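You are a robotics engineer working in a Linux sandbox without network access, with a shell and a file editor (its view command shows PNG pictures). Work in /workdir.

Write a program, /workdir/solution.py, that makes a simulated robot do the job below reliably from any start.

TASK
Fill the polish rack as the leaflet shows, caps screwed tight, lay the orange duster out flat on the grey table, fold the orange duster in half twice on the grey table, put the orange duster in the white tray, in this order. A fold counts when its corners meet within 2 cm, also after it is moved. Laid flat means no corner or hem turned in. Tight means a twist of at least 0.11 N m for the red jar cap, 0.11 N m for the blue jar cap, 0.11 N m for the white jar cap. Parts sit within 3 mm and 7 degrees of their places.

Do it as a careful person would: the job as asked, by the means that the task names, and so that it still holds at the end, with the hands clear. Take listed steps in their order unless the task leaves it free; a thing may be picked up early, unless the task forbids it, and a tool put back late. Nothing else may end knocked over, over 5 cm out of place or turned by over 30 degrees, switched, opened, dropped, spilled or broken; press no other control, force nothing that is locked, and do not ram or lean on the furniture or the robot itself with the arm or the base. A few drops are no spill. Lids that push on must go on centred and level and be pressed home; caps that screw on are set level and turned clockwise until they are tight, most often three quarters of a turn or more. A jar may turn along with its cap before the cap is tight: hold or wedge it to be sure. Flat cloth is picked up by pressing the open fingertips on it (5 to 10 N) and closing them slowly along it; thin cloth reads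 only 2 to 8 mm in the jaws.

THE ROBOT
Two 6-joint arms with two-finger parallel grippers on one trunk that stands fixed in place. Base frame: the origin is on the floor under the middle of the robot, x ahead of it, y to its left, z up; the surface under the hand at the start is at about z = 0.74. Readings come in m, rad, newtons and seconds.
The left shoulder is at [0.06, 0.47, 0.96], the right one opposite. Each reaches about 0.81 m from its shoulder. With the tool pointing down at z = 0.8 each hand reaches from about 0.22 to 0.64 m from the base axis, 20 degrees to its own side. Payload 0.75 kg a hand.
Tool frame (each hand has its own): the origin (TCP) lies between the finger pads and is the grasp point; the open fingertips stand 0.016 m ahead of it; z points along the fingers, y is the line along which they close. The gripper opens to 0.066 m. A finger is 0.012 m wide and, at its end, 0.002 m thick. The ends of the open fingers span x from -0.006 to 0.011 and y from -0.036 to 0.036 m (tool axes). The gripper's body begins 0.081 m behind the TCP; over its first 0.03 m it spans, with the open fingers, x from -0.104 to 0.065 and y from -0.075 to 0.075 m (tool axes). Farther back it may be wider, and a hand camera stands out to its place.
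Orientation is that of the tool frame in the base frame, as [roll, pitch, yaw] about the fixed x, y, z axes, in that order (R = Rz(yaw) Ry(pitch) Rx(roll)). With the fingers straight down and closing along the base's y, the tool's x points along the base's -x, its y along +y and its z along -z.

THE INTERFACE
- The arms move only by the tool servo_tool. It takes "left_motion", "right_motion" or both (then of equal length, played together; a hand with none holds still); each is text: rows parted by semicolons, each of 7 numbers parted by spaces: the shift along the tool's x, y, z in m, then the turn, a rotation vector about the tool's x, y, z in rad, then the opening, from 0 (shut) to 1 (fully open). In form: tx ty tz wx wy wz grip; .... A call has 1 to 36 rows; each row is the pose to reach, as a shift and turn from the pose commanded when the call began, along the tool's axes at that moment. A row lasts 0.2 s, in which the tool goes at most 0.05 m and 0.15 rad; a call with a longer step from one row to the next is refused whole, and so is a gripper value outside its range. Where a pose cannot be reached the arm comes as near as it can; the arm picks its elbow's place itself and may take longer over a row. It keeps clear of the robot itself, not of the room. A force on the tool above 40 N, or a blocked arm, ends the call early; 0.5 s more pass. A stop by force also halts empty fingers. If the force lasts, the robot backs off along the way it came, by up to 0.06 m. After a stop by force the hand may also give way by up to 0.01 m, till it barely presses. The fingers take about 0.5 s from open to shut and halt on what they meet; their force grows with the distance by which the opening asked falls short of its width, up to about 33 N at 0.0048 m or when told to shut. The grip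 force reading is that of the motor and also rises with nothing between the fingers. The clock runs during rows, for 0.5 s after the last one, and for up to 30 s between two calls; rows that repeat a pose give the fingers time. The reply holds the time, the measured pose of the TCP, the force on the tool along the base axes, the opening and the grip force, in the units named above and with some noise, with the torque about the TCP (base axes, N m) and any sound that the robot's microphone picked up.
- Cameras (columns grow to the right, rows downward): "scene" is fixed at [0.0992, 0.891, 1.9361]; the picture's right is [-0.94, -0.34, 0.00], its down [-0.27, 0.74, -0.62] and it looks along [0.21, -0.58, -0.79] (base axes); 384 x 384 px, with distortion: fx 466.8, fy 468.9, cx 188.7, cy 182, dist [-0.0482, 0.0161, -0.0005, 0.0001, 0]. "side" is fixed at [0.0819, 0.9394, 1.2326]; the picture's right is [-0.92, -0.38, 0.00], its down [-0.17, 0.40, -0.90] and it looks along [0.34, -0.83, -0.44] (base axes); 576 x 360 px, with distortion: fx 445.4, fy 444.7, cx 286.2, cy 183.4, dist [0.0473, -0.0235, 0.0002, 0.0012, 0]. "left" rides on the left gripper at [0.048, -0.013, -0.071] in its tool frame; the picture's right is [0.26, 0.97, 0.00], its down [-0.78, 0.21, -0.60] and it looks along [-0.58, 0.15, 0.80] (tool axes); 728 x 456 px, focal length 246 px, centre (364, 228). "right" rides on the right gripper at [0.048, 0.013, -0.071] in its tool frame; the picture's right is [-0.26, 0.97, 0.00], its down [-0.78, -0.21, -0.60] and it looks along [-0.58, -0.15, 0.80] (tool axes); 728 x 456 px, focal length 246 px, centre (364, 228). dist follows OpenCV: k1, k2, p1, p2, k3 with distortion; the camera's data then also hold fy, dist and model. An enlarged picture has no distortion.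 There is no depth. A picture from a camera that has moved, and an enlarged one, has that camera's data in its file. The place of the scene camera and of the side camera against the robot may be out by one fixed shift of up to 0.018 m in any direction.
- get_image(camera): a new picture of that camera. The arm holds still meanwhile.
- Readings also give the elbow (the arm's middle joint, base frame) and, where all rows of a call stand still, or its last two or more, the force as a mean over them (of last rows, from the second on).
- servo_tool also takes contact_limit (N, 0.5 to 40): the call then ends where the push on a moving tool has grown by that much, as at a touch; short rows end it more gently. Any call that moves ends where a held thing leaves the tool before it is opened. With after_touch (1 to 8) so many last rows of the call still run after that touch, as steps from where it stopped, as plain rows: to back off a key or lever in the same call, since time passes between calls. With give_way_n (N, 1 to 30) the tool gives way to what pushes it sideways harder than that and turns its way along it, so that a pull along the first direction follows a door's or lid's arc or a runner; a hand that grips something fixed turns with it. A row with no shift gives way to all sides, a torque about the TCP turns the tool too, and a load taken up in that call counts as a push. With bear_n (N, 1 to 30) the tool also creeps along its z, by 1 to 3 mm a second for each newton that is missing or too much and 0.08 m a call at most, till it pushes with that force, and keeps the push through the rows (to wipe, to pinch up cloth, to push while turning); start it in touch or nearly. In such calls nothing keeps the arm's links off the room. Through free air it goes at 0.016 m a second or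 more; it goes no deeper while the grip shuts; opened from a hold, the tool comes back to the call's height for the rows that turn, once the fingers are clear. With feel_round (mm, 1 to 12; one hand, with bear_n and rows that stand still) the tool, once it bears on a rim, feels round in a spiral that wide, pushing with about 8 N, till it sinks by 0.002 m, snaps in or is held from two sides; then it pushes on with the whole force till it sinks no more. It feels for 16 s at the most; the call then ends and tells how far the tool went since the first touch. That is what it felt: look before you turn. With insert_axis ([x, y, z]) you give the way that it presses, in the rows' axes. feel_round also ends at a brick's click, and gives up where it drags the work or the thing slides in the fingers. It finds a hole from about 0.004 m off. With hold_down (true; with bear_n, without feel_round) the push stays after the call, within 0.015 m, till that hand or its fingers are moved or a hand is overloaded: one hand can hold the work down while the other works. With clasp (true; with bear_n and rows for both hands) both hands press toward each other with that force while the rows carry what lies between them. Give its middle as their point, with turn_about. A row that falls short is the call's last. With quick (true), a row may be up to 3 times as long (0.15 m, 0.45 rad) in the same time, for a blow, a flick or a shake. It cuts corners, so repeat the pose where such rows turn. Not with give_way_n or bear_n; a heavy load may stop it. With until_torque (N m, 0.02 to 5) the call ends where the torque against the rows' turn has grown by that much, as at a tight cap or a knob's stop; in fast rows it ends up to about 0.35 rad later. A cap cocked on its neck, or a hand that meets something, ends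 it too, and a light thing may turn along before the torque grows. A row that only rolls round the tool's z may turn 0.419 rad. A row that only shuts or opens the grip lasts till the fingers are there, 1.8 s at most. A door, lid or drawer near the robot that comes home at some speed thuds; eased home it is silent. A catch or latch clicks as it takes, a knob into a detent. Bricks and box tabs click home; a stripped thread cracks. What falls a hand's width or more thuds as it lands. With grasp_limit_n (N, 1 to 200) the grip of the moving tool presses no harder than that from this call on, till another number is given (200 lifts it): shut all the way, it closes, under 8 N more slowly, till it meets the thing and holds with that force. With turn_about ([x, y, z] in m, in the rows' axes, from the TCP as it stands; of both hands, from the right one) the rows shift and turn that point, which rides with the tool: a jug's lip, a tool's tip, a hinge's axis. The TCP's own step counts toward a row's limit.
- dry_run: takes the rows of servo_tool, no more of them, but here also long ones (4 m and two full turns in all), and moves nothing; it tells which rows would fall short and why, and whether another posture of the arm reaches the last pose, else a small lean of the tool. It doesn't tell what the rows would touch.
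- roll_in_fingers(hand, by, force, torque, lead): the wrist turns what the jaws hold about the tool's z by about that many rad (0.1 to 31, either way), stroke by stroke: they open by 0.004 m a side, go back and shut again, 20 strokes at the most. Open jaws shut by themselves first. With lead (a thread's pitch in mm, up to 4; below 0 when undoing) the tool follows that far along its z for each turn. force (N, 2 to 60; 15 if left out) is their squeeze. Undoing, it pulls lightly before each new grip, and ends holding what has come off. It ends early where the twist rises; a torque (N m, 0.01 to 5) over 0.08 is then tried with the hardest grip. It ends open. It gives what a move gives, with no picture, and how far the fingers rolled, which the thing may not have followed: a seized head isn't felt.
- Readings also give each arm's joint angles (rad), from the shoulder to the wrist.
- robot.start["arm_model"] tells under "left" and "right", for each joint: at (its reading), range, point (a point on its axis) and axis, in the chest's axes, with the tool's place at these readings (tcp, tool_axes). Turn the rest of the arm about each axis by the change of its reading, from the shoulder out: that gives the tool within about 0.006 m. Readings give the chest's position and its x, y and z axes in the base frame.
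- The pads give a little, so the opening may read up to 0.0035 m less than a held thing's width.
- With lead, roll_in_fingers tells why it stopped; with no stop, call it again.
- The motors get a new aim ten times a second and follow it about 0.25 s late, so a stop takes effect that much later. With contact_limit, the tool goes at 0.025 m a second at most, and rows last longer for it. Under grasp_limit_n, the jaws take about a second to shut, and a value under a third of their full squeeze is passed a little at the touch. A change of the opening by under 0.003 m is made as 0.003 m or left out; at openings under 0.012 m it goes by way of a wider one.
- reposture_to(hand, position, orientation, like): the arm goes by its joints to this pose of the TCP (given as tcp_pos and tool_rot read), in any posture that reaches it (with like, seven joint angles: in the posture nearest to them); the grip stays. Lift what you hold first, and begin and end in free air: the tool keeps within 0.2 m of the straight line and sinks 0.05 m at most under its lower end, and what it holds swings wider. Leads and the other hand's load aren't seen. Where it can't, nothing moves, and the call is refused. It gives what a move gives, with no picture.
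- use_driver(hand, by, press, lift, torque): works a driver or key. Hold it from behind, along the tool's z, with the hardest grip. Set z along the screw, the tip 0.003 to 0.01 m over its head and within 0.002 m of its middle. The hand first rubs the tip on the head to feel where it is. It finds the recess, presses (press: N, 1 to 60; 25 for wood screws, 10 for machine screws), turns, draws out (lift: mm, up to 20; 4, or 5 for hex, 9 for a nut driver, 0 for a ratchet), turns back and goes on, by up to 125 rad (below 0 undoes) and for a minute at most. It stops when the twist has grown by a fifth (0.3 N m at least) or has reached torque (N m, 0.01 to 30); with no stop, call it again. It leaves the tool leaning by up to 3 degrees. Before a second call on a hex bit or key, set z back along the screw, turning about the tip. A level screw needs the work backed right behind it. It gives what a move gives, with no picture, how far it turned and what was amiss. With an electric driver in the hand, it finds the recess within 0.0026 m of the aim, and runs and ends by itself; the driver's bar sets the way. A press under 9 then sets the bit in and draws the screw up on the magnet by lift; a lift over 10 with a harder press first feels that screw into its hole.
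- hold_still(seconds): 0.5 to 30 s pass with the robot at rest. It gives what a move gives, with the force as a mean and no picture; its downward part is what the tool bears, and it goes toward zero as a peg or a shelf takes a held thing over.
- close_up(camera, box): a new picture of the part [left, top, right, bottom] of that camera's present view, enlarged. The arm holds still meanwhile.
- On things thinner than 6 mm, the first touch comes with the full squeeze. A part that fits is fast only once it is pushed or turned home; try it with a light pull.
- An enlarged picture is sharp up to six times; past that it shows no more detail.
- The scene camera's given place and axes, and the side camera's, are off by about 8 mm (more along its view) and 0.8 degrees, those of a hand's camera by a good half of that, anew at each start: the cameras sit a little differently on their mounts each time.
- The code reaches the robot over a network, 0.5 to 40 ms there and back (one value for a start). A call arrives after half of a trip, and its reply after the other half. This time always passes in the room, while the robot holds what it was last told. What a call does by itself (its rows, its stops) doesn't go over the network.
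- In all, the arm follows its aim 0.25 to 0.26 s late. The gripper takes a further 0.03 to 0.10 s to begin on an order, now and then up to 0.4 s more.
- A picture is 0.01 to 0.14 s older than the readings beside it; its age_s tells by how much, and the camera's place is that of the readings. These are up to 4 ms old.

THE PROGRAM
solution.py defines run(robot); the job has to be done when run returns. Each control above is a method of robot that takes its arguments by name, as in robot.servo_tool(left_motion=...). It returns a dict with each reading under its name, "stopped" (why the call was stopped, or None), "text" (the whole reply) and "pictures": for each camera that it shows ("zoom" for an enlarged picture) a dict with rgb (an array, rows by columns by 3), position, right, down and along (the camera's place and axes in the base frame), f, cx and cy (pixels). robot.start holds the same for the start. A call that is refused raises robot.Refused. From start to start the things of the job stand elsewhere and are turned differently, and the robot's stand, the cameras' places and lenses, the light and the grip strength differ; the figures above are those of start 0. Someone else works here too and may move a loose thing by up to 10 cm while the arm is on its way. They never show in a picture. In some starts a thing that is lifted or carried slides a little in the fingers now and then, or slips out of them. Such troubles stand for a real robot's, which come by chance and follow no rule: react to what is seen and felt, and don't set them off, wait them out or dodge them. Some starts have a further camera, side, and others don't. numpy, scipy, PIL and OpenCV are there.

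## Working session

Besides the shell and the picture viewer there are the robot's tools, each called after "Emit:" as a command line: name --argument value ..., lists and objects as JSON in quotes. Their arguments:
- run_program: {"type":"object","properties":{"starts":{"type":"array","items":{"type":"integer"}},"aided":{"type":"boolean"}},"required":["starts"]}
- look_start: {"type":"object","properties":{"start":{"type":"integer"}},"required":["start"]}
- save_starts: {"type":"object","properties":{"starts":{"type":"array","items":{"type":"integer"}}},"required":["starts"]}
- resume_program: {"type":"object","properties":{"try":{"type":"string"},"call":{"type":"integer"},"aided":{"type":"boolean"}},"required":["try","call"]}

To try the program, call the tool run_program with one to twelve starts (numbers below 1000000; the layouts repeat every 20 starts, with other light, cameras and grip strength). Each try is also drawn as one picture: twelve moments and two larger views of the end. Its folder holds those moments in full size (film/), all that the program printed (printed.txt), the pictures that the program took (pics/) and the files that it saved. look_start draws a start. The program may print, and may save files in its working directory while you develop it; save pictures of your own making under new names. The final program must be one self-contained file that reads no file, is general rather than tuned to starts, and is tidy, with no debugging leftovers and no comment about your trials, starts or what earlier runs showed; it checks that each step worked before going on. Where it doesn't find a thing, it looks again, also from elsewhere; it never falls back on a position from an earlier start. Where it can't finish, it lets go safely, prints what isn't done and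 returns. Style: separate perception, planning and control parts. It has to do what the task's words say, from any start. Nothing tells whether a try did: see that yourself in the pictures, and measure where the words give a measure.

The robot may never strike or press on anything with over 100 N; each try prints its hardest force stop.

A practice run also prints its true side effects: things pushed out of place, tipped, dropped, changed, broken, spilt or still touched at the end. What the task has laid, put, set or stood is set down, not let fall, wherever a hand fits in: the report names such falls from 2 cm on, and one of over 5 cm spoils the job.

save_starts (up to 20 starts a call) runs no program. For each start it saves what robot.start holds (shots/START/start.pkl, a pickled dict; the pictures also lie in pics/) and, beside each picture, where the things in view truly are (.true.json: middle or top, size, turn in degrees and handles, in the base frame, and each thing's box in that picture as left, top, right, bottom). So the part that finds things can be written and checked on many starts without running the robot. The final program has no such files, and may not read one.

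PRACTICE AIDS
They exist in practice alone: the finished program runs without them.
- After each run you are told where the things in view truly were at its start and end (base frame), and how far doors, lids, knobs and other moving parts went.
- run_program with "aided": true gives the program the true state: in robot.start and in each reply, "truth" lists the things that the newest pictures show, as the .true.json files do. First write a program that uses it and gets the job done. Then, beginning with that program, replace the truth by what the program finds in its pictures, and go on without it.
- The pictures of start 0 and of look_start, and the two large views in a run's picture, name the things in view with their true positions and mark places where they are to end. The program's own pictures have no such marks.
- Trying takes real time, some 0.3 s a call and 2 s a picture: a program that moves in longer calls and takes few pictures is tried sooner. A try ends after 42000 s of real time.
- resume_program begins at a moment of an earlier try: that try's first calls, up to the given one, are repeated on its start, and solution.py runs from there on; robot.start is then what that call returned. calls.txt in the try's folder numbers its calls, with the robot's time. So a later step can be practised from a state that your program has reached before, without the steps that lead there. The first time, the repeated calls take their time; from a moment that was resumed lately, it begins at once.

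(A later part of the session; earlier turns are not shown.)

```bash
cd /workdir && cat src/g_cloth.py src/i_hands.py src/j_job.py src/h_plan.py
```

```text
# ======================================================================================
# Perception: the duster
# ======================================================================================

SIDE = 0.27
THICKNESS = 0.004
STEP = 0.002


def orangeness(colours, white):
    """Above zero for the duster's colour, below it for everything else."""
    red, green, blue = np.moveaxis(colours / white + 0.01, -1, 0)
    return np.minimum(np.log(red / green) - 0.31, np.log(green / blue) - 0.12)


def evenly_spaced(outline):
    """A closed outline, smoothed, running anticlockwise in steps of STEP."""
    if np.cross(outline, np.roll(outline, -1, axis=0))[:, 2].sum() < 0:
        outline = outline[::-1]
    outline = np.mean([np.roll(outline, shift, axis=0) for shift in range(-2, 3)], axis=0)
    way = np.r_[0, np.cumsum(norm(np.diff(outline, axis=0)))]
    return np.column_stack([np.interp(np.arange(0, way[-1] + STEP / 2, STEP), way, values) for values in outline.T])


class Spread:
    """The duster's outline, as far as all the views agree on it."""

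    def __init__(self, views, z=TABLE + THICKNESS):
        self.chart = chart = Chart((0.15, -0.7), (0.85, 0.6), z, 0.0015)
        seen = np.array([view.sees(chart.points, 0.02) for view in views])
        orange = np.array([orangeness(view.colours(chart.points), view.white()) > 0 for view in views]) & seen
        mask = (orange.any(axis=0) & (orange == seen).all(axis=0)).astype(np.uint8)
        mask = cv2.morphologyEx(cv2.morphologyEx(mask, cv2.MORPH_CLOSE, np.ones((3, 3))), cv2.MORPH_OPEN, np.ones((3, 3)))
        contours, _ = cv2.findContours(mask, cv2.RETR_EXTERNAL, cv2.CHAIN_APPROX_NONE)
        contour = max(contours, key=cv2.contourArea, default=np.zeros((1, 1, 2), np.int32))
        self.area = cv2.contourArea(contour) * chart.cell ** 2
        self.outline = evenly_spaced(chart.place(contour[:, 0]))
        self.mask = cv2.drawContours(np.zeros_like(mask), [contour], -1, 1, cv2.FILLED)
        self.centre = chart.points[self.mask > 0].mean(axis=0)
        blind = cv2.dilate((~seen.any(axis=0)).astype(np.uint8), np.ones((7, 7)))
        self.unseen = self.outline[pixels(blind, chart.cells(self.outline) + 0.5) > 0]

    def at(self, index):
        return self.outline[np.asarray(index) % len(self.outline)]

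    def angles(self, reach):
        """The outline's inner angle at each of its points, measured over `reach` steps to either side."""
        ahead, behind = (np.roll(self.outline, shift, axis=0) - self.outline for shift in (-reach, reach))
        return (bearing(behind.T) - bearing(ahead.T)) % (2 * np.pi)

    def tips(self):
        """The outline's sharp points: their indices, and how much each looks like a corner of the duster."""
        near, middle, far = (self.angles(reach) for reach in (8, 14, 20))
        sharpness = near + middle
        sharpest = np.min([np.roll(sharpness, shift) for shift in range(-10, 11)], axis=0)
        found = np.flatnonzero((sharpness == sharpest) & (middle < 2.3))
        misfit = ((near - 1.75) / 0.5) ** 2 + ((middle - 1.65) / 0.45) ** 2 + ((far - 1.6) / 0.5) ** 2
        return found, np.exp(-misfit[found] / 2)

    def inward(self, index):
        return unit(np.cross(Z, self.at(index + 5) - self.at(index - 5)))

    def corners(self):
        """The far left, far right, near left and near right corners of a squarish outline."""
        ahead = heading(wrap(np.radians(cv2.minAreaRect(self.outline[:, :2].astype(np.float32))[2]), np.pi / 2))
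        return self.outline[[np.argmax(self.outline @ (a * ahead + b * np.cross(Z, ahead))) for a in (1, -1) for b in (1, -1)]]

    def is_rectangle(self, depth, width, tolerance):
        far_left, far_right, near_left, near_right = self.corners()
        spans = [far_left - near_left, far_right - near_right, far_left - far_right, near_left - near_right,
                 far_left - near_right, far_right - near_left]
        wanted = np.repeat([depth, width, np.hypot(depth, width)], 2)
        return not len(self.unseen) and np.all(np.abs(norm(spans) - wanted) < tolerance) and self.area > 0.94 * depth * width

    def corner_near(self, point, within):
        """The sharp corner that shows nearest to a point, or None."""
        indices, likeness = self.tips()
        corners = [corner for corner in self.at(indices[likeness > 0.3])
                   if norm(self.unseen - corner).min(initial=1) > 0.008 and norm((corner - point)[:2]) < within]
        return min(corners, key=lambda corner: norm(corner - point), default=None)

    def handle(self, index, corner):
        """Where the inner fingertip lands for a pinch at a corner or a hem, the way inward, and its leeway."""
        inward = unit(unit(self.at(index + 12) - self.at(index)) + unit(self.at(index - 12) - self.at(index))) if corner else self.inward(index)
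        return at_height(self.at(index) + (0.031 if corner else 0.024) * inward, TABLE), inward, 0.95 if corner else 0.6

    def handle_pairs(self):
        """Pairs of places that may lie on one hem, the likeliest first.

        Each comes with its merit and with how far apart the hands may draw it. The first place is a corner.
        """
        (indices, likeness), found = self.tips(), []
        likeness = 0.1 + 0.9 * likeness
        for a, b in itertools.combinations(range(len(indices)), 2):
            chord, steps = norm(self.at(indices[a]) - self.at(indices[b])), indices[b] - indices[a]
            way = STEP * min(steps, len(self.outline) - steps)
            merit = likeness[a] * likeness[b] * (0.6 + 0.4 * np.exp(-((way - SIDE) / 0.03) ** 2)) * np.interp(chord, [0.1, 0.15, 0.28, 0.3], [0, 1, 1, 0.1])
            if merit > 0:
                found.append((merit, [self.handle(indices[k], True) for k in (a, b)], 0.22 if merit > 0.2 else chord - 0.02))
        for k, sense in itertools.product(range(len(indices)), (1, -1)):
            for steps in range(20, 132, 2):
                stretch = self.at(indices[k] + sense * np.arange(steps + 1)) - self.at(indices[k])
                if norm(np.cross(stretch, unit(stretch[-1]))).max() > 0.008:
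                    break
            if steps * STEP > 0.14:
                handles = [self.handle(indices[k], True), self.handle(indices[k] + sense * (steps - 14), False)]
                found.append((0.5 * likeness[k] * steps * STEP / SIDE, handles, 0))
        return sorted(found, key=lambda pair: -pair[0])


# The hand as boxes in the tool's frame: the gripper's body, the wrist, the fingers' roots and their ends.
HAND = np.array([[[-0.104, -0.085, -0.14], [0.065, 0.085, -0.081]], [[-0.06, -0.04, -0.24], [0.05, 0.04, -0.14]],
                 [[-0.016, -0.055, -0.081], [0.016, 0.055, -0.03]], [[-0.008, -0.035, -0.03], [0.008, 0.035, 0.016]]])
HAND_SKIN = np.array([low + (high - low) * [a, b, c] for low, high in HAND for a in np.linspace(0, 1, 5)
                      for b in np.linspace(0, 1, 5) for c in (0, 1) if {0, 1} & {a, b}])
LEANS = np.array(sorted(([a, b, 0] for a in np.arange(-15, 16) * 0.08 for b in np.arange(-15, 16) * 0.08), key=norm))
UPRIGHT = np.zeros(3)
PINCH_WIDTH = 0.042


def tip_of(frame):
    return apply(frame, FINGERTIP * Z)


def yaw_of(frame):
    return bearing(-turning(frame[:3, 2], -Z) @ frame[:3, 0])


def lean_of(frame):
    """A level vector that points the way the fingers lean and is as long as the lean's angle."""
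    return unit(frame[:3, 2] * [1, 1, 0]) * angle_between(frame[:3, 2], -Z)


def at_tip(tip, yaw, lean):
    turn = downward(yaw, norm(lean), bearing(lean))
    return pose(turn, tip - FINGERTIP * turn[:, 2])


def hand_gap(a, b):
    """The least distance between two hands."""
    points = np.vstack([apply(inv(a) @ b, HAND_SKIN), apply(inv(b) @ a, HAND_SKIN)])[:, None]
    return norm(np.maximum(np.maximum(HAND[:, 0] - points, points - HAND[:, 1]), 0)).min()


def usable(arm, frame, boxes):
    """Whether a pose is in reach, with the wrist well bent and the gripper's body clear of the table and the boxes."""
    if not (arm.reaches(frame, 0.08) and arm.solve(frame)[4] > 0.35):
        return False
    body = apply(frame, np.vstack([PALM, HAND_SKIN[HAND_SKIN[:, 2] < -0.02]]))
    return body[:, 2].min() > TABLE + 0.004 and clearance(body, boxes) > 0.008


def stances(arm, tip, yaw, lean, boxes, count=40):
    """The usable poses with the fingertips at a point that lean most nearly as wished, each with a cost."""
    frames = ((extra @ extra, at_tip(tip, yaw, lean + extra)) for extra in LEANS if norm(lean + extra) < 1.2)
    found = list(itertools.islice((option for option in frames if usable(arm, option[1], boxes)), count))
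    if not found:
        raise Setback(f"the {arm.side} hand cannot reach {np.round(tip, 2)}")
    return found


def pinch_stances(arm, inner, inward, slack, width, boxes, turn=0.0, tilts=(0.0,)):
    """Poses with one fingertip at `inner` and the other outward of it, give or take `slack`, each with a cost.

    The wrist keeps room for a later `turn`. A tilt makes the fingers point that much inward.
    """
    found = []
    for stray, half in itertools.product(np.unique(np.linspace(-slack, slack, 7)), (-np.pi / 2, np.pi / 2)):
        closing = heading(bearing(inward) + stray)
        tip, yaw = inner - width / 2 * closing, bearing(closing) + half
        roll = wrap(yaw - arm.bearing_to(tip))
        for lean, tilt in itertools.product(np.arange(-0.6, 0.95, 0.125), tilts) if max(abs(roll), abs(roll + turn)) < 2.4 else []:
            frame = at_tip(tip, yaw, lean * heading(yaw) + tilt * closing)
            if usable(arm, frame, boxes) and arm.reaches(shifted(frame, 0.06 * Z)):
                found.append((0.6 * stray ** 2 + 0.5 * lean ** 2 + 2 * abs(tilt - tilts[0]) + 0.05 * (abs(roll) + abs(roll + turn)), frame))
    if not found:
        raise Setback(f"the {arm.side} hand cannot pinch at {np.round(inner, 2)}")
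    return found


def cheapest(options):
    """From each arm's (cost, pose) options, the cheapest choice in which the hands keep apart; also gives its cost."""
    for choice in sorted(itertools.product(*options.values()), key=lambda choice: sum(cost for cost, _ in choice)):
        frames = [frame for _, frame in choice]
        if len(frames) == 1 or hand_gap(*frames) > 0.022:
            return dict(zip(options, frames)), sum(cost for cost, _ in choice)
    raise Setback("the hands would be in each other's way")


def plan_hem_pinch(arms, spread, boxes):
    """Chooses two places on the crumpled duster for the hands, if there are any.

    Returns the hands' poses, how far apart to draw them, and how far left of the hem's middle they then are.
    """
    best = (0,)
    for merit, handles, length in spread.handle_pairs()[:8]:
        for sense in (1, -1):
            span = sense * (handles[0][0] - handles[1][0])
            turn = wrap(np.pi / 2 - bearing(span))
            if abs(turn) > 2.0 or merit < best[0]:
                continue
            try:
                frames, cost = cheapest({arm: pinch_stances(arm, *handle, PINCH_WIDTH, boxes, turn, (0, 0.15, -0.12))
                                         for arm, handle in zip(arms, handles[::sense])})
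            except Setback:
                continue
            offset = 0 if length else sense * max(0, 0.225 - norm(span)) / 2
            best = max(best, (merit * np.exp(-0.2 * cost - 0.05 * abs(turn)), frames, length, offset), key=lambda plan: plan[0])
    return best[1:]


# ======================================================================================
# The job
# ======================================================================================

class Bench:
    """Knows where the rack, the dish and the tray stand, and calibrates the arms on them."""

    def __init__(self, body):
        self.body = body
        self.rack = self.dish = self.tray = None

    def view_of(self, arm, points, side=None):
        """A picture of the points from one hand, with the other one out of the way."""
        goals = {arm: vantage(arm, points, side)}
        for other in set(self.body.arms) - {arm}:
            if min(norm(other.tool[:3, 3] - place) for place in (goals[arm][:3, 3], np.mean(points, axis=0))) < 0.38:
                goals[other] = parking(other)
        self.body.move(goals, grip=1, rest=1)
        return self.body.look(arm)

    def search_rack(self, arm):
        for y, lean in ((0.35, 0.45), (0.35, 0.2), (0.15, 0.45), (0.55, 0.45), (0.35, 0.7), (-0.05, 0.6)):
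            self.body.move({arm: pose(downward(0, lean), [0.36, y, TABLE + 0.28])}, grip=1, rest=2)
            guess = RACK.guesses(self.body.look(arm), [0.5, y, MAT], 0.28)[0]
            rack = RACK.spot(self.body.look(arm, apply(guess, RACK_OUTLINE), 0.04), guess)
            if rack is not None:
                self.rack = rack_pose(*rack[:2, 3], bearing(rack[:3, 0]))
                return
        raise Setback("the rack was not found")

    def locate(self, pattern, place):
        """Finds the dish or the tray near a place, or else farther off, and measures it from over its middle."""
        for shift in ([0, 0, 0], [0, 0.15, 0], [0, -0.15, 0], [-0.12, 0, 0], [0.1, 0, 0]):
            centre = at_height(place, TABLE) + shift
            frame = find_tray(self.view_of(self.body.right, centre + pattern.box(0.05)), pattern, centre, 0.22)
            if frame is not None:
                frame = find_tray(self.view_of(self.body.right, apply(frame, pattern.box(0.015))), pattern, frame[:3, 3], 0.11)
            if frame is not None:
                return frame
        raise Setback(f"the {pattern.name} was not found")

    def sight(self, arm, pattern, frames, free, sightings):
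        """Views a pattern from many postures; tells whether one set of the arm's errors explains nearly all views."""
        misfit, earlier = [], len(sightings)
        for tool in calibration_poses(arm, pattern, frames[pattern], 10 if pattern is RACK else 7):
            if arm.reaches(tool, 0):
                self.body.move({arm: tool}, rest=3)
                view = self.body.look(arm, apply(frames[pattern], pattern.marks), 0.025 if len(sightings) > 2 else 0.06)
                frame = pattern.spot(view, frames[pattern])
                if frame is not None:
                    sightings.append((view, pattern, view.project(apply(frame, pattern.marks))))
                    misfit = calibrate(arm, sightings, frames, free)
        return len(sightings) - earlier >= (7 if pattern is RACK else 4) and np.sort(misfit)[-2] < 1.5

    def prepare_left(self):
        left, right = self.body.arms
        self.body.move({right: parking(right)})
        for _ in range(3):
            self.search_rack(left)
            frames = {RACK: self.rack}
            if self.sight(left, RACK, frames, RACK, []):
                self.rack = frames[RACK]
                return
        raise Setback("the left arm could not be calibrated")

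    def prepare_right(self):
        """The rack ties the right arm to the left one, and the dish gives it its height over the table."""
        left, right = self.body.arms
        for _ in range(3):
            self.body.move({left: parking(left)})
            frames, sightings = {RACK: self.rack}, []
            if self.sight(right, RACK, frames, None, sightings):
                frames[DISH] = self.locate(DISH, right.shoulder + [0.35, 0.17, 0])
                if self.sight(right, DISH, frames, DISH, sightings):
                    self.dish = frames[DISH]
                    self.body.move({right: parking(right)})
                    return
            self.body.move({right: parking(right)})
            self.search_rack(left)
        raise Setback("the right arm could not be calibrated")


# ======================================================================================
# Planning
# ======================================================================================

SIGHT_LINE = unit(np.array([-0.23, 0.0, 1.0]))


def parking(arm):
    """Where a hand waits, high up and to its own side."""
    place = arm.shoulder + [0.22, -0.06 * arm.sense, 0.1]
    return pose(downward(arm.bearing_to(place)), place)


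def looking_at(arm, target, turn, distance):
    """The tool pose of this orientation whose camera has the target in clear view past the fingers."""
    eye = arm.true_mount(arm.errors)[:3, 3]
    return pose(turn, target - turn @ (eye + SIGHT_LINE * distance))


def sight_test(arm):
    """A function that tells which points the camera would see from a tool pose, past the open fingers."""
    mount = arm.true_mount(arm.errors)
    clear = cv2.erode(clear_of_fingers(mount, FULL_OPENING), np.ones((21, 21)))

    def in_sight(frame, points):
        columns, rows = np.clip(pinhole(frame @ mount, points), 0, PICTURE - 1).astype(int).T
        return clear[rows, columns] > 0

    return in_sight


def vantage(arm, points, side=None):
    """A pose from which the camera sees the points, from near by and steeply above, or from the given side."""
    centre, in_sight, options = np.mean(points, axis=0), sight_test(arm), []
    home = arm.bearing_to(centre)
    for lean, swing, roll, distance in itertools.product(np.arange(-0.3, 0.8, 0.12), (-0.8, 0, 0.8),
                                                         np.linspace(-1.6, 1.6, 9), (0.17, 0.22, 0.28, 0.35, 0.42)):
        frame = looking_at(arm, centre, downward(home + roll, lean, home + swing), distance)
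        if frame[2, 3] > TABLE + 0.11 and frame[0, 3] > 0.2 and arm.reaches(frame):
            rays = unit(apply(frame, arm.mount[:3, 3]) - points)
            steepness = rays[:, 2] if side is None else np.maximum(rays @ unit(Z + 0.6 * side), 0)
            options.append((np.mean(in_sight(frame, points) * steepness ** 1.5) - 0.4 * distance - 0.02 * abs(roll), frame))
    if not options:
        raise Setback(f"the {arm.side} hand cannot get a view of {np.round(centre, 2)}")
    return max(options, key=lambda option: option[0])[1]


def calibration_poses(arm, pattern, frame, count):
    """Poses that see the pattern and differ as much as possible in every joint."""
    centre, in_sight, options = frame[:3, 3], sight_test(arm), []
    marks = apply(frame, pattern.shape.edges(Z)[0][::12])
    steepest = 0.45 if norm(centre - arm.shoulder) < 0.7 else 0.8
    low, high = ([0.22, -0.55], [centre[0], 0.15]) if pattern is RACK else ([centre[0] - 0.08, -0.1], [centre[0] + 0.15, 0.15])
    draws = np.random.default_rng(0).uniform([*low, 0.14, -1.7, 0, -np.pi], [*high, 0.42, 1.7, steepest, np.pi], (12000, 6))
    for x, y, height, roll, lean, toward in draws:
        place = np.array([x, centre[1] + y, TABLE + height])
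        tool = pose(downward(arm.bearing_to(place) + roll, lean, toward), place)
        if angle_between(place - centre, Z) < 1.0 and in_sight(tool, marks).mean() > 0.85 and arm.reaches(tool, 0.1):
            joints = arm.solve(tool)
            if abs(joints[3]) < 0.9 and 0.4 < joints[4] < 1.9:
                options.append((tool, joints * [2, 1.5, 1, 1.5, 1, 1], norm(place - centre) + 0.08))
    if len(options) < count:
        raise Setback(f"the {arm.side} hand cannot get the {pattern.name} into view")
    nearest = min(distance for _, _, distance in options)
    postures = np.array([posture for _, posture, _ in options])
    merit = np.array([(nearest / distance) ** 0.7 for _, _, distance in options])
    chosen = [int(np.argmin(norm(postures - postures.mean(axis=0))))]
    while len(chosen) < count:
        chosen.append(int(np.argmax(merit * norm(postures[:, None] - postures[chosen]).min(axis=1))))
    tour = chosen[:1]
    while len(tour) < count:
        tour.append(min(set(chosen) - set(tour), key=lambda k: norm(postures[k] - postures[tour[-1]])))
    return [options[k][0] for k in tour]
```

```bash
cd /workdir && cat exp/ck.py exp/c1.py dev/harness.py build.py o.sh
```

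```text
def start_no():
    import re; return int(re.search(r'start(\d+)',os.getcwd()).group(1))
_print=print
def print(*a,**k): _print(*a,**k) if k else say('PRINT',*a)
def fl(F): return '%s y%.0f'%(mm(F[:2,3]),dg(bearing(F[:3,0])))
def describe(T): return 'yaw %.0f lean %.0f to %.0f'%(dg(yaw_of(T)),dg(norm(lean_of(T))),dg(bearing(T[:3,2])))
def C4(): return np.array(D.truth['orange duster']['own_corners'])
def spans(sp):
    a,b,c,d=sp.corners(); return mm(norm([a-c,b-d,a-b,c-d,a-d,b-c])).astype(int).tolist()
_Spread=Spread.__init__
def _init(s,views,z=TABLE+THICKNESS): _Spread(s,views,z); D.views=views
Spread.__init__=_init
def _sv(sp,w,*a,**k):
    hx.dump((D.views,C4(),w),'v/%04ds.spr'%D.n); chart_png(D.views,sp,(w.front[0]-.07,w.front[1]-.22),(w.front[0]+.37,w.front[1]+.22)); return len(D.views),'area %.2f'%(sp.area/SIDE**2),'unseen',len(sp.unseen),'spans',spans(sp),'truth',cloth_truth()
watch('survey',_sv,DusterWork)
watch('locate',lambda r,w,p,q:(p.name,fl(r)),Bench)
watch('free_corner',lambda r,w:(mm(r),mm(r-w.bench.rack[:3,3])),DusterWork)
watch('plan_hem_pinch',lambda r,a,sp,b:([(*mm(sp.at(i)[:2]).astype(int).tolist(),round(float(l),2)) for i,l in zip(*sp.tips())],r and [(mm(tip_of(T)[:2]).astype(int),describe(T)) for T in r[0].values()],r and mm(r[1:])))
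def _sg(r,b,arm,p,fr,free,S):
    if p is DISH: hx.dump((arm,S,fr),'sight.pkl') if False else hx.dump((arm,[(v,q.name,x) for v,q,x in S],{q.name:F for q,F in fr.items()}),'sight.pkl')
    return arm.side,p.name,r,len(S),np.round(D.mis,1),mm(arm.errors[6:12])
_cal=calibrate
def calibrate(*a): D.mis=_cal(*a); return D.mis
watch('sight',_sg,Bench)
_ch=DusterWork.check_hold
def _check(w,arms,*a): say('hold',[(x.side[0],mm(tip_of(x.tool)),float(mm(x.opening)),x.force) for x in arms]); _ch(w,arms,*a)
DusterWork.check_hold=_check
watch('corner_in_view',lambda r,w,a,p,t:(a.side,r is not None and mm(r-p)),DusterWork)
def pairs1():
    C=C4(); out=[]
    for k in np.argsort(-C[:,1])[[0,3]]:
        o=np.argsort(norm((C-C[k])[:,:2]))[1]; lo,hi=sorted((k,o),key=lambda i:C[i,2]); out.append(mm(C[hi]-C[lo]))
    return out
watch('fold_once',lambda r,w,*a:('FOLD1 top-bottom L,R',pairs1()),DusterWork)
def ready(robot):
    begin(robot); b=Bench(Body(robot)); b.prepare_left(); b.prepare_right(); checkpoint('ready',b); return b
exec(open('/workdir/exp/ck.py').read())
def main(robot):
    w=DusterWork(ready(robot)); w.make_room(); say('front',mm(w.front)); checkpoint('room',w)
    w.sp=w.spread_out(); checkpoint('flat',w)
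    w.sp=w.fold_once(w.sp,[0,.01][start_no()%2]); checkpoint('f1',w)
import sys,time,os; sys.path.insert(0,'/workdir/dev')
import hx; hx.G=globals()
np.set_printoptions(precision=1,suppress=True,linewidth=220)
class D: n=0; clock=0; truth={}; t0=time.time(); f=open('out.txt','w'); reply=None; verbose=False; nv=0
def say(*a): print('[%d %.0fs/%.0f]'%(D.n,D.clock,time.time()-D.t0),*a,file=D.f,flush=True)
def mm(x): return np.round(np.asarray(x)*1000,1)
def dg(x): return np.round(np.degrees(x),1)
def diff(A,B): return '%s %s'%(mm(A[:3,3]-B[:3,3]),dg(rotvec(A[:3,:3]@B[:3,:3].T)))
_call=Body.call
def call(s,control,**kw):
    D.n+=1; r=_call(s,control,**kw); D.clock=r.get('clock',D.clock)
    if 'left_tcp_pos' in r: D.reply=r
    for t in r.get('truth') or []: D.truth[t['name']]=t
    short=[k for k in r if 'short' in k]
    if r.get('stopped') or short or D.verbose: say('  call',control,{k:v for k,v in kw.items() if 'motion' not in k},r.get('stopped'),[(k,r[k]) for k in short])
    return r
Body.call=call
_play=Body.play
def play(s,routes,*a,**k):
    before={arm:(arm.joints.copy(),arm.lag.copy(),D.n) for arm in routes}; r=_play(s,routes,*a,**k)
    with open('moves.txt','a') as f:
        for arm,route in routes.items():
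            if not r and not k.get('pressing') and D.n==before[arm][2]+1: print(int(arm.sense),*np.round(np.r_[before[arm][0],before[arm][1],route[-1],arm.joints,arm.lag,k.get('rest',0),len(route)],5),file=f)
    return r
Body.play=play
_look=Body.look
os.makedirs('v',exist_ok=True)
def look(s,*a,**k):
    v=_look(s,*a,**k); v.n=D.n; hx.dump(v,'v/%04d.pkl'%D.n); return v
Body.look=look
def snap(body,cam='scene',at=None,rad=.25):
    """dev picture from a fixed camera"""
    p=D.cams.get(cam) or D.cams['scene']; cam=cam if cam in D.cams else 'scene'
    if at is None: r=body.call('get_image',camera=cam); im=r['pictures'][cam]['rgb']
    else:
        d=np.array(at)-p['position']; z=d@p['along']; c=np.array([p['f']*(d@p['right'])/z+p['cx'],p['f']*(d@p['down'])/z+p['cy']]); q=p['f']*rad/z; H,W=p['rgb'].shape[:2]
        try: r=body.call('close_up',camera=cam,box=[int(x) for x in (max(0,c[0]-q),max(0,c[1]-q*H/W),min(W,c[0]+q),min(H,c[1]+q*H/W))]); im=r['pictures']['zoom']['rgb']
        except Setback: return
    cv2.imwrite('v/%04d.png'%D.n,im[...,::-1])
def checkpoint(name,obj):
    hx.dump((obj,D.n,D.truth,D.cams),'ck_%s.pkl'%name); say('checkpoint',name,'at call',D.n)
def begin(robot):
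    D.cams={k:v for k,v in robot.start['pictures'].items() if k in('scene','side')}
    for t in robot.start.get('truth') or []: D.truth[t['name']]=t
def restore(robot,run,name):
    obj,D.n,D.truth,D.cams=hx.load('/workdir/runs/%s*/ck_%s.pkl'%(run,name)); obj.body.robot=robot
    for a in obj.body.arms: a.friction=getattr(a,'friction',FRICTION); a.reversals=getattr(a,'reversals',np.zeros(6))
    return obj
def watch(name,show,owner=None):
    f=getattr(owner,name) if owner else globals()[name]
    def g(*a,**k):
        try: r=f(*a,**k)
        except Setback as e: say(name,'Setback',e); raise
        say(name,show(r,*a,**k)); return r
    if owner: setattr(owner,name,g)
    else: globals()[name]=g
def cloth_truth():
    d=D.truth.get('orange duster',{}); return (mm(d.get('own_corners',0)).astype(int).tolist(),'top',d.get('top_z'),'open',d.get('lies_open'))
def chart_png(views,sp=None,lo=(.22,-.3),hi=(.75,.35),z=TABLE+.004,marks=()):
    ch=Chart(lo,hi,z,.001); im=np.zeros(ch.points.shape,np.float32)
    for v in views[::-1]: s=v.sees(ch.points); im[s]=(v.colours(ch.points)/v.white()*170)[s]
    im=np.clip(im,0,255).astype(np.uint8)
    if sp is not None: cv2.polylines(im,[ch.cells(sp.outline).astype(np.int32)],True,(0,255,0))
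    for c in D.truth.get('orange duster',{}).get('own_corners',[]): cv2.circle(im,tuple(int(x) for x in ch.cells(c)),3,(0,0,255),-1)
    for c in marks: cv2.circle(im,tuple(int(x) for x in ch.cells(c)),4,(255,0,255),-1)
    cv2.imwrite('v/%04dc.png'%D.n,im.transpose(1,0,2)[::-1,::-1,::-1])
def run(robot):
    import traceback
    try: main(robot)
    except BaseException as e: say('EXC',repr(e)[:300],[(f.name,f.lineno) for f in traceback.extract_tb(e.__traceback__) if f.name not in('g','run','call','play')][-5:])
def part_truth(name):
    return [t for k,t in D.truth.items() if k.split()[0]==name.split()[0] and ('jar' in k or 'block' in k)][0]
def seat_error(p):
    t=part_truth(p.name); r=D.truth['beech polish rack']; c=apply(inv(rack_pose(*r['centre'][:2],np.radians(r['yaw']+90))),t['centre'])
    return mm(c-[POCKET_X,POCKETS[p.pocket],RACK_FLOOR+p.form.size[2]/2]),t['yaw']-r['yaw'],t['tilt'],{k:v for k,v in t.items() if k not in('name','box','centre','size','yaw','tilt','foot_top_z')},r['centre'][:2],r['yaw']
#!/usr/bin/env python
# usage: build.py [exp file] [NAME=value ...]   (no exp file: final build)
import sys,glob
src=''.join(open(f).read() for f in sorted(glob.glob('/workdir/src/*.py'))).rstrip('\n')+'\n'
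if len(sys.argv)>1:
    src+='\n'+open('/workdir/dev/harness.py').read()+'\n'+''.join('%s=%r\n'%tuple(a.split('=',1)) for a in sys.argv[2:])+open('/workdir/exp/%s.py'%sys.argv[1]).read()
open('/workdir/solution.py','w').write(src)
compile(src,'solution.py','exec')
#!/bin/bash
# o.sh RUNPREFIX : print out.txt compactly
for f in /workdir/runs/$1*/out.txt; do echo "== $f"; sed -E 's/array//g; s/np\.float64//g; s/ +/ /g; s/\[ /[/g; s/ \]/]/g; s/\(\[/[/g; s/\]\)/]/g' $f; done
```

```bash
cd /workdir && cat src/c_views.py src/d_rack.py
```

```text
# ======================================================================================
# Perception: pictures and edges
# ======================================================================================

PICTURE = np.array([728, 456])
FOCAL = 246.0
FAINTEST_EDGE = 2.5
# Cross-sections of a finger, from its tip back: tool z, half width, thickness.
FINGER = np.array([[17, 6.5, 3], [-22, 12, 24], [-30, 13, 35], [-40, 14, 42], [-56, 16, 42]]) / 1000


def camera_pose(picture):
    axes = np.column_stack([picture["right"], picture["down"], picture["along"]])
    return pose(Rotation.from_matrix(axes).as_matrix(), picture["position"])


def zoom_box(camera, points, margin):
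    """The part of a hand camera's view that holds the points, with a margin round them."""
    local = apply(inv(camera), np.atleast_2d(points))
    depth = np.maximum(local[:, 2:], 0.02)
    where, spread = FOCAL * local[:, :2] / depth, FOCAL * margin * norm(local)[:, None] / depth ** 2
    low, high = (where - spread).min(axis=0), (where + spread).max(axis=0)
    half = np.clip(np.max((high - low) / PICTURE), 1 / 6, 1) * PICTURE / 2
    middle = np.clip((PICTURE + low + high) / 2, half, PICTURE - half)
    return [int(round(value)) for value in (*(middle - half), *(middle + half))]


def pixels(image, where):
    """Interpolates an image at an array of (column, row) places."""
    flat = (where.reshape(-1, 2) - 0.5).astype(np.float32)
    count = len(flat)
    grid = np.resize(flat, (-(-count // 1024), 1024, 2))
    values = cv2.remap(image, grid, None, cv2.INTER_LINEAR, borderMode=cv2.BORDER_CONSTANT)
    return values.reshape(-1, *image.shape[2:])[:count].reshape(*where.shape[:-1], *image.shape[2:])


def pinhole(camera, points, focal=FOCAL, centre=PICTURE / 2):
    local = apply(inv(camera), points)
    return local[..., :2] / np.maximum(local[..., 2:], 1e-3) * focal + centre


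def clear_of_fingers(mount, opening, focal=FOCAL, centre=PICTURE / 2):
    """A mask of the pixels that the fingers leave clear."""
    clear = np.zeros(PICTURE[::-1], np.uint8)
    clear[2:-2, 2:-2] = 1
    for side in (-1, 1):
        sections = [[[x, side * (opening / 2 + y), z] for x in (-half, half) for y in (-0.0007, thick)]
                    for z, half, thick in FINGER]
        sections.append([[x, side * (opening / 2 + y), -0.06] for x in (0.02, 0.03) for y in (0, 0.05)])
        for a, b in zip(sections, sections[1:]):
            corners = np.clip(pinhole(mount, a + b, focal, centre), -2e4, 2e4)
            cv2.fillConvexPoly(clear, cv2.convexHull(corners.astype(np.int32)), 0)
    return clear


def line_field(colours, blur):
    """How clearly each pixel lies on an edge, as a vector at twice the angle of the edge's normal."""
    shades = np.log(cv2.GaussianBlur(colours, (0, 0), blur / 2) + 0.08).astype(np.float32)
    slopes = (cv2.Sobel(shades, -1, 1, 0) + 1j * cv2.Sobel(shades, -1, 0, 1)) * blur
    lines = (slopes ** 2).mean(axis=2) / ((np.abs(slopes) ** 2).mean(axis=2) + 0.3)
    return cv2.GaussianBlur(np.dstack([lines.real, lines.imag]).astype(np.float32), (0, 0), blur)


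def line_vectors(tangents):
    """What line_field holds at edges that run in these directions."""
    angles = 2 * bearing(tangents.T) + np.pi
    return np.column_stack([np.cos(angles), np.sin(angles)])


class View:
    """A hand camera's picture, with the camera's calibrated pose and the parts that the fingers leave clear."""

    def __init__(self, picture, arm):
        self.rgb = cv2.GaussianBlur(picture["rgb"].astype(np.float32), (0, 0), 0.8)
        self.focal, self.centre = picture["f"], np.array([picture["cx"], picture["cy"]])
        self.joints, self.opening = arm.joints, arm.opening
        self.aim = inv(arm.reported @ arm.mount) @ camera_pose(picture)
        self.locate(arm)

    def locate(self, arm):
        self.tool = arm.true_tool(self.joints, arm.errors)
        self.camera = self.tool @ arm.true_mount(arm.errors) @ self.aim
        self.clear = clear_of_fingers(inv(self.tool) @ self.camera, self.opening, self.focal, self.centre)

    @property
    def eye(self):
        return self.camera[:3, 3]

    def project(self, points, camera=None):
        return pinhole(self.camera if camera is None else camera, points, self.focal, self.centre)

    def on_plane(self, where, z):
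        flat = (np.asarray(where, float) - self.centre) / self.focal
        rays = np.concatenate([flat, np.ones_like(flat[..., :1])], axis=-1) @ self.camera[:3, :3].T
        return self.eye + rays * (z - self.eye[2]) / np.minimum(rays[..., 2:], -1e-3)

    def hide(self, points):
        """Marks what lies behind a thing as out of sight."""
        cv2.fillConvexPoly(self.clear, cv2.convexHull(np.clip(self.project(points), -2e4, 2e4).astype(np.int32)), 0)

    def sees(self, points, margin=0.0):
        """Which points are in sight, by a margin in radians."""
        size = 1 + 2 * round(margin * self.focal)
        return pixels(cv2.erode(self.clear, np.ones((size, size))) if margin else self.clear, self.project(points)) > 0

    def colours(self, points):
        return pixels(self.rgb, self.project(points))

    def white(self):
        """The colour of the grey table, which fills much of the view, in this picture's light."""
        colours = self.rgb[::4, ::4][self.clear[::4, ::4] > 0]
        greys = colours[np.ptp(colours, axis=1) < 0.3 * colours.max(axis=1)]
        if len(greys) < 50:
            return np.full(3, 160.0)
        light = greys.sum(axis=1)
        return np.median(greys[light > 0.75 * np.percentile(light, 90)], axis=0)

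    def tints(self, points):
        """Red against green, blue against green, and brightness, as logarithms relative to the table's grey."""
        logs = np.log(self.colours(points) / self.white() + 0.02)
        return logs @ np.array([[1, -1, 0], [0, -1, 1], [1 / 3] * 3]).T

    def edges_near(self, points, directions, span):
        """Seeks the strongest edge across each model point, up to `span` metres to either side.

        Returns the places found, the normals there and the edges' strengths (zero where hidden).
        """
        where = self.project(points)
        tangents = unit(self.project(points + 1e-4 * directions) - where)
        normals = np.column_stack([-tangents[:, 1], tangents[:, 0]])
        width = max(1.5, span * self.focal / norm(points.mean(axis=0) - self.eye))
        steps = np.arange(-width - 1, width + 1.01, 0.5)
        lines = where[:, None] + steps[:, None] * normals[:, None]
        profile = sum(pixels(self.rgb, lines + k * tangents[:, None]) for k in (-1.5, 0, 1.5)) / 3
        slope = norm(profile[:, 2:] - profile[:, :-2]) * (pixels(self.clear, lines)[:, 1:-1] > 0)
        best = np.argmax(slope[:, 1:-1] * (1 - 0.3 * (steps[2:-2] / width) ** 2), axis=1) + 1
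        before, peak, after = (slope[np.arange(len(best)), best + k] for k in (-1, 0, 1))
        offset = steps[best + 1] + 0.5 * np.clip((before - after) / np.minimum(2 * (before + after - 2 * peak), -1e-6), -1, 1)
        summit = (peak >= np.maximum(before, after)) & (np.minimum(before, after) > 0)
        return where + offset[:, None] * normals, normals, peak * summit


@dataclass
class Shape:
    """A rigid thing's model: convex solids, which show their outlines, and closed lines on its upper side."""
    solids: list
    lines: list
    spacing: float = 0.002

    def edges(self, eye):
        """Points and directions along the edges that show from this place in the model's frame."""
        found = [along_outline(line, self.spacing) for line in self.lines]
        turn = turning(Z, -eye)

        def flat(points):
            rays = (points - eye) @ turn
            return (rays[:, :2] / rays[:, 2:]).astype(np.float32)

        hulls = [solid[cv2.convexHull(flat(solid), returnPoints=False).ravel()] for solid in self.solids]
        for k, hull in enumerate(hulls):
            points, directions = along_outline(hull, self.spacing)
            for other in map(flat, hulls[:k] + hulls[k + 1:]):
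                free = [cv2.pointPolygonTest(other, point, False) < 0 for point in flat(points).tolist()]
                points, directions = points[free], directions[free]
            found.append((points, directions))
        return [np.vstack(lists) for lists in zip(*found)]


@dataclass
class Fit:
    """A model's pose, with the share of its edges that is in view and the share of these that the pictures bear out."""
    frame: np.ndarray
    visible: float = 0.0
    matched: float = 0.0

    @property
    def merit(self):
        return self.matched * min(self.visible, 0.7)


def fit_shape(views, shape, frame, spans, slack=(1,) * 6, floor=0.0):
    """Draws a model onto the pictures' edges, over ever shorter spans.

    `slack` tells how far it is likely to shift and turn about its own axes. What lies below `floor` is hidden.
    """
    start = frame
    for span in spans:
        samples, total, visible = [], 0, 0
        for view in views:
            points, directions = shape.edges(apply(inv(frame), view.eye))
            exposed = apply(frame, points)[:, 2] > floor
            points, directions = points[exposed], directions[exposed]
            seen = view.sees(apply(frame, points)) if len(points) else np.zeros(0, bool)
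            total, visible = total + len(points), visible + seen.sum()
            if seen.any():
                places, normals, strength = view.edges_near(apply(frame, points), directions @ frame[:3, :3].T, span)
                good = strength > FAINTEST_EDGE
                samples.append((view, points[good], places[good], normals[good], norm(frame[:3, 3] - view.eye) / view.focal))
        if sum(len(sample[1]) for sample in samples) < 20:
            return Fit(frame)

        def misses(twist):
            moved = frame @ nudge(twist)
            stray = inv(start) @ moved
            gaps = [((view.project(apply(moved, points)) - places) * normals).sum(axis=1) * size
                    for view, points, places, normals, size in samples]
            return np.r_[np.concatenate(gaps), 0.002 * np.r_[stray[:3, 3], cv2.Rodrigues(stray[:3, :3])[0].ravel()] / slack]

        def loss(squares):
            values = np.array([np.log1p(squares), 1 / (1 + squares), -1 / (1 + squares) ** 2])
            values[:, -6:] = [squares[-6:], np.ones(6), np.zeros(6)]
            return values

        fit = least_squares(misses, np.zeros(6), loss=loss, f_scale=span / 5, x_scale=[0.01] * 3 + [0.2] * 3, max_nfev=12)
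        frame = frame @ nudge(fit.x)
    sizes = np.concatenate([np.full(len(sample[1]), sample[4]) for sample in samples])
    return Fit(frame, visible / total, np.sum(np.abs(fit.fun[:-6]) < np.maximum(0.0006, 0.7 * sizes)) / visible)


class Chart:
    """A grid on a level plane, onto which pictures are laid as if seen from above."""

    def __init__(self, low, high, z, cell):
        self.low, self.z, self.cell = np.array(low[:2], float), z, cell
        xs, ys = (np.arange(a, b, cell) for a, b in zip(low[:2], high[:2]))
        self.points = np.stack([*np.meshgrid(xs, ys), np.full((len(ys), len(xs)), z)], axis=-1)

    def place(self, cells):
        flat = self.low + np.asarray(cells, float) * self.cell
        return np.concatenate([flat, np.full_like(flat[..., :1], self.z)], axis=-1)

    def cells(self, points):
        return (np.asarray(points)[..., :2] - self.low) / self.cell


@dataclass(eq=False)
class Pattern:
    """A low, boxy thing as it looks from above: its lines, six marks, its symmetry and how much a colour is like its own."""
    name: str
    size: tuple
    shape: Shape
    marks: np.ndarray
    turns: int
    likeness: object

    def box(self, margin=0.0):
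        return np.vstack([rectangle(0, 0, self.size[0] + 2 * margin, self.size[1] + 2 * margin, z) for z in (0, self.size[2])])

    def slide(self, view, screen, reach, guesses):
        """Slides each guessed pose over the picture, as both appear on the plane `screen`.

        Returns (guess, shift) pairs, first those that best meet the picture's lines on ground of the right colour.
        """
        chart = Chart([-reach - 0.18] * 2, [reach + 0.18] * 2, 0, 0.002)
        seen = view.sees(apply(screen, chart.points))
        colours = view.colours(apply(screen, chart.points)) / view.white() + 0.03
        lines = line_field(colours, 1.2) * cv2.erode(seen.astype(np.uint8), np.ones((7, 7)))[..., None]
        layers = np.dstack([lines, self.likeness(*np.moveaxis(colours, -1, 0)) * seen]).astype(np.float32)
        eye, (edges, directions), found = apply(inv(screen), view.eye), self.shape.edges(Z), []
        for guess in guesses:
            def cells(points):
                rays = apply(inv(screen) @ guess, points) - eye
                return np.clip((eye - rays * eye[2] / rays[:, 2:])[:, :2] / chart.cell + 90.5, 0, 180)

            stencil = np.zeros((181, 181, 3), np.float32)
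            for margin, weight in ((0.02, -0.04), (0.0, 0.02)):
                cv2.fillConvexPoly(stencil, cv2.convexHull(cells(self.box(margin)).astype(np.int32)), (0, 0, weight))
            columns, rows = cells(edges).astype(int).T
            stencil[rows, columns, :2] = line_vectors(cells(edges + 1e-3 * directions) - cells(edges))
            _, score, _, where = cv2.minMaxLoc(cv2.matchTemplate(layers, stencil, cv2.TM_CCORR))
            found.append((score, guess, screen[:3, :3] @ chart.place(np.add(where, 90))))
        return [match[1:] for match in sorted(found, key=lambda match: -match[0])]

    def guesses(self, view, place, reach):
        """The likeliest poses within reach of a place on the ground, from a view that looks down on it."""
        turned = [pose(rot(yaw * Z), place) for yaw in np.radians(np.arange(-180 / self.turns, 180 / self.turns, 4))]
        return [shifted(*match) for match in self.slide(view, pose(position=place + self.size[2] * Z), reach, turned)[:3]]

    def spot(self, view, frame):
        """The pose as this view alone gives it, or None; the camera may look some degrees astray."""
        def about_eye(turn):
            return pose(turn, view.eye - turn @ view.eye)

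        centre = apply(frame, self.size[2] * Z)
        sight = centre - view.eye
        guesses = [about_eye(rot(roll * unit(sight))) @ shifted(frame, farther * sight)
                   for roll in np.radians([-8, -4, 0, 4, 8]) for farther in (-0.06, 0, 0.06)]
        fits = [fit_shape([view], self.shape, about_eye(turning(sight, sight + shift)) @ guess, (0.006, 0.004, 0.003, 0.002, 0.0015))
                for guess, shift in self.slide(view, pose(turning(Z, -sight), centre), 0.1, guesses)[:4]]
        best = max(fits, key=lambda fit: fit.merit)
        return best.frame if best.visible > 0.45 and best.matched > 0.5 and best.frame[2, 2] > 0.97 else None


# ======================================================================================
# Perception: the rack, which also serves to calibrate the arms
# ======================================================================================

# The rack's frame lies on the mat, with x pointing away from the labels.
RACK_TOP = 0.026
RACK_SIZE = (0.082, 0.256, RACK_TOP)
RACK_FLOOR = 0.0105
POCKETS = {"coarse": 0.0955, "fine": 0.0355, "finish": -0.0245, "rough": -0.0725, "smooth": -0.1125}
POCKET_X = 0.005
RACK_OUTLINE = rectangle(0, 0, *RACK_SIZE)
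RACK_MOUTHS = [rectangle(POCKET_X, y, *((0.0392, 0.0392) if y > -0.05 else (0.0512, 0.0232)), RACK_TOP)
               for y in POCKETS.values()]
RACK_LABELS = [rectangle(-0.032, y, 0.014, 0.032, 0.0085) for y in POCKETS.values()]
RACK_LINES = [rectangle(0.009, 0, 0.064, 0.256, RACK_TOP), *RACK_MOUTHS, *RACK_LABELS]
RACK_MARKS = np.vstack([RACK_LINES[0], RACK_LABELS[0][:1], RACK_LABELS[-1][:1]])
RACK = Pattern("rack", RACK_SIZE, Shape([], RACK_LINES, 0.003), RACK_MARKS, 1,
               lambda red, green, blue: np.clip(5 * (red - blue) / (red + blue), 0, 1))


def rack_pose(x, y, yaw):
    return pose(rot(yaw * Z), [x, y, MAT])


def refit_rack(view, rack, contents):
    """The rack's pose in a view, sought near its last pose and then farther off; None if the view does not show it.

    `contents` are clouds of points, in the rack's frame, round the things that hide parts of it.
    """
    def fitted(guess):
        masked = copy.copy(view)
        masked.clear = view.clear.copy()
        for points in contents:
            masked.hide(apply(guess, points))
        return fit_shape([masked], RACK.shape, guess, (0.005, 0.003, 0.002, 0.0012), (0.02, 0.02, 0.02, 0.01, 0.01, 0.1))

    fits = [fitted(rack)]
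    if fits[0].matched < 0.62:
        turned = [rack @ pose(rot(yaw * Z)) for yaw in np.radians(np.arange(-12, 13, 3))]
        fits += [fitted(shifted(*match)) for match in RACK.slide(view, rack @ pose(position=RACK_TOP * Z), 0.02, turned)[:2]]
    fits = [fit for fit in fits if fit.visible > 0.12]
    if all(fit.matched < 0.5 for fit in fits):
        fits = [fit for fit in [fitted(RACK.guesses(view, at_height(rack[:3, 3], MAT), 0.14)[0])] if fit.visible > 0.45]
    best = max(fits, key=lambda fit: fit.matched, default=Fit(rack))
    return best.frame if best.matched >= 0.5 else None


def calibrate(arm, sightings, frames, free):
    """Fits the arm's errors, and the pose of the `free` pattern, to sightings; returns each sighting's misfit.

    A sighting is a view, a pattern and the pixels of its marks. `frames` holds the patterns' poses.
    """
    slack = np.r_[0.02, 0.02, 0.02, 0.06, 0.06, 0.06, [0.01] * 3, [0.008] * 3, [0.01] * 3]
    slack[[0, 6, 7]] *= 0.1 if free is RACK else 2

    def placed(pattern, values):
        return frames[pattern] @ nudge([values[15], values[16], 0, 0, 0, values[17]]) if pattern is free else frames[pattern]

    def misses(values):
        errors, mount = values[:15], arm.true_mount(values[:15])
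        pixel_misses = [(view.project(apply(placed(pattern, values), pattern.marks), arm.true_tool(view.joints, errors) @ mount @ view.aim)
                         - seen).ravel() * FOCAL / view.focal for view, pattern, seen in sightings]
        return np.r_[np.concatenate(pixel_misses), 0.5 * errors / slack, values[15:]]

    fit = least_squares(misses, np.r_[arm.errors, 0, 0, 0], x_scale=0.01)
    fit = least_squares(misses, fit.x, loss="cauchy", x_scale=0.01)
    arm.errors = fit.x[:15]
    frames.update({pattern: placed(pattern, fit.x) for pattern in frames})
    return np.abs(fit.fun[:-18]).reshape(len(sightings), -1).mean(axis=1)
```

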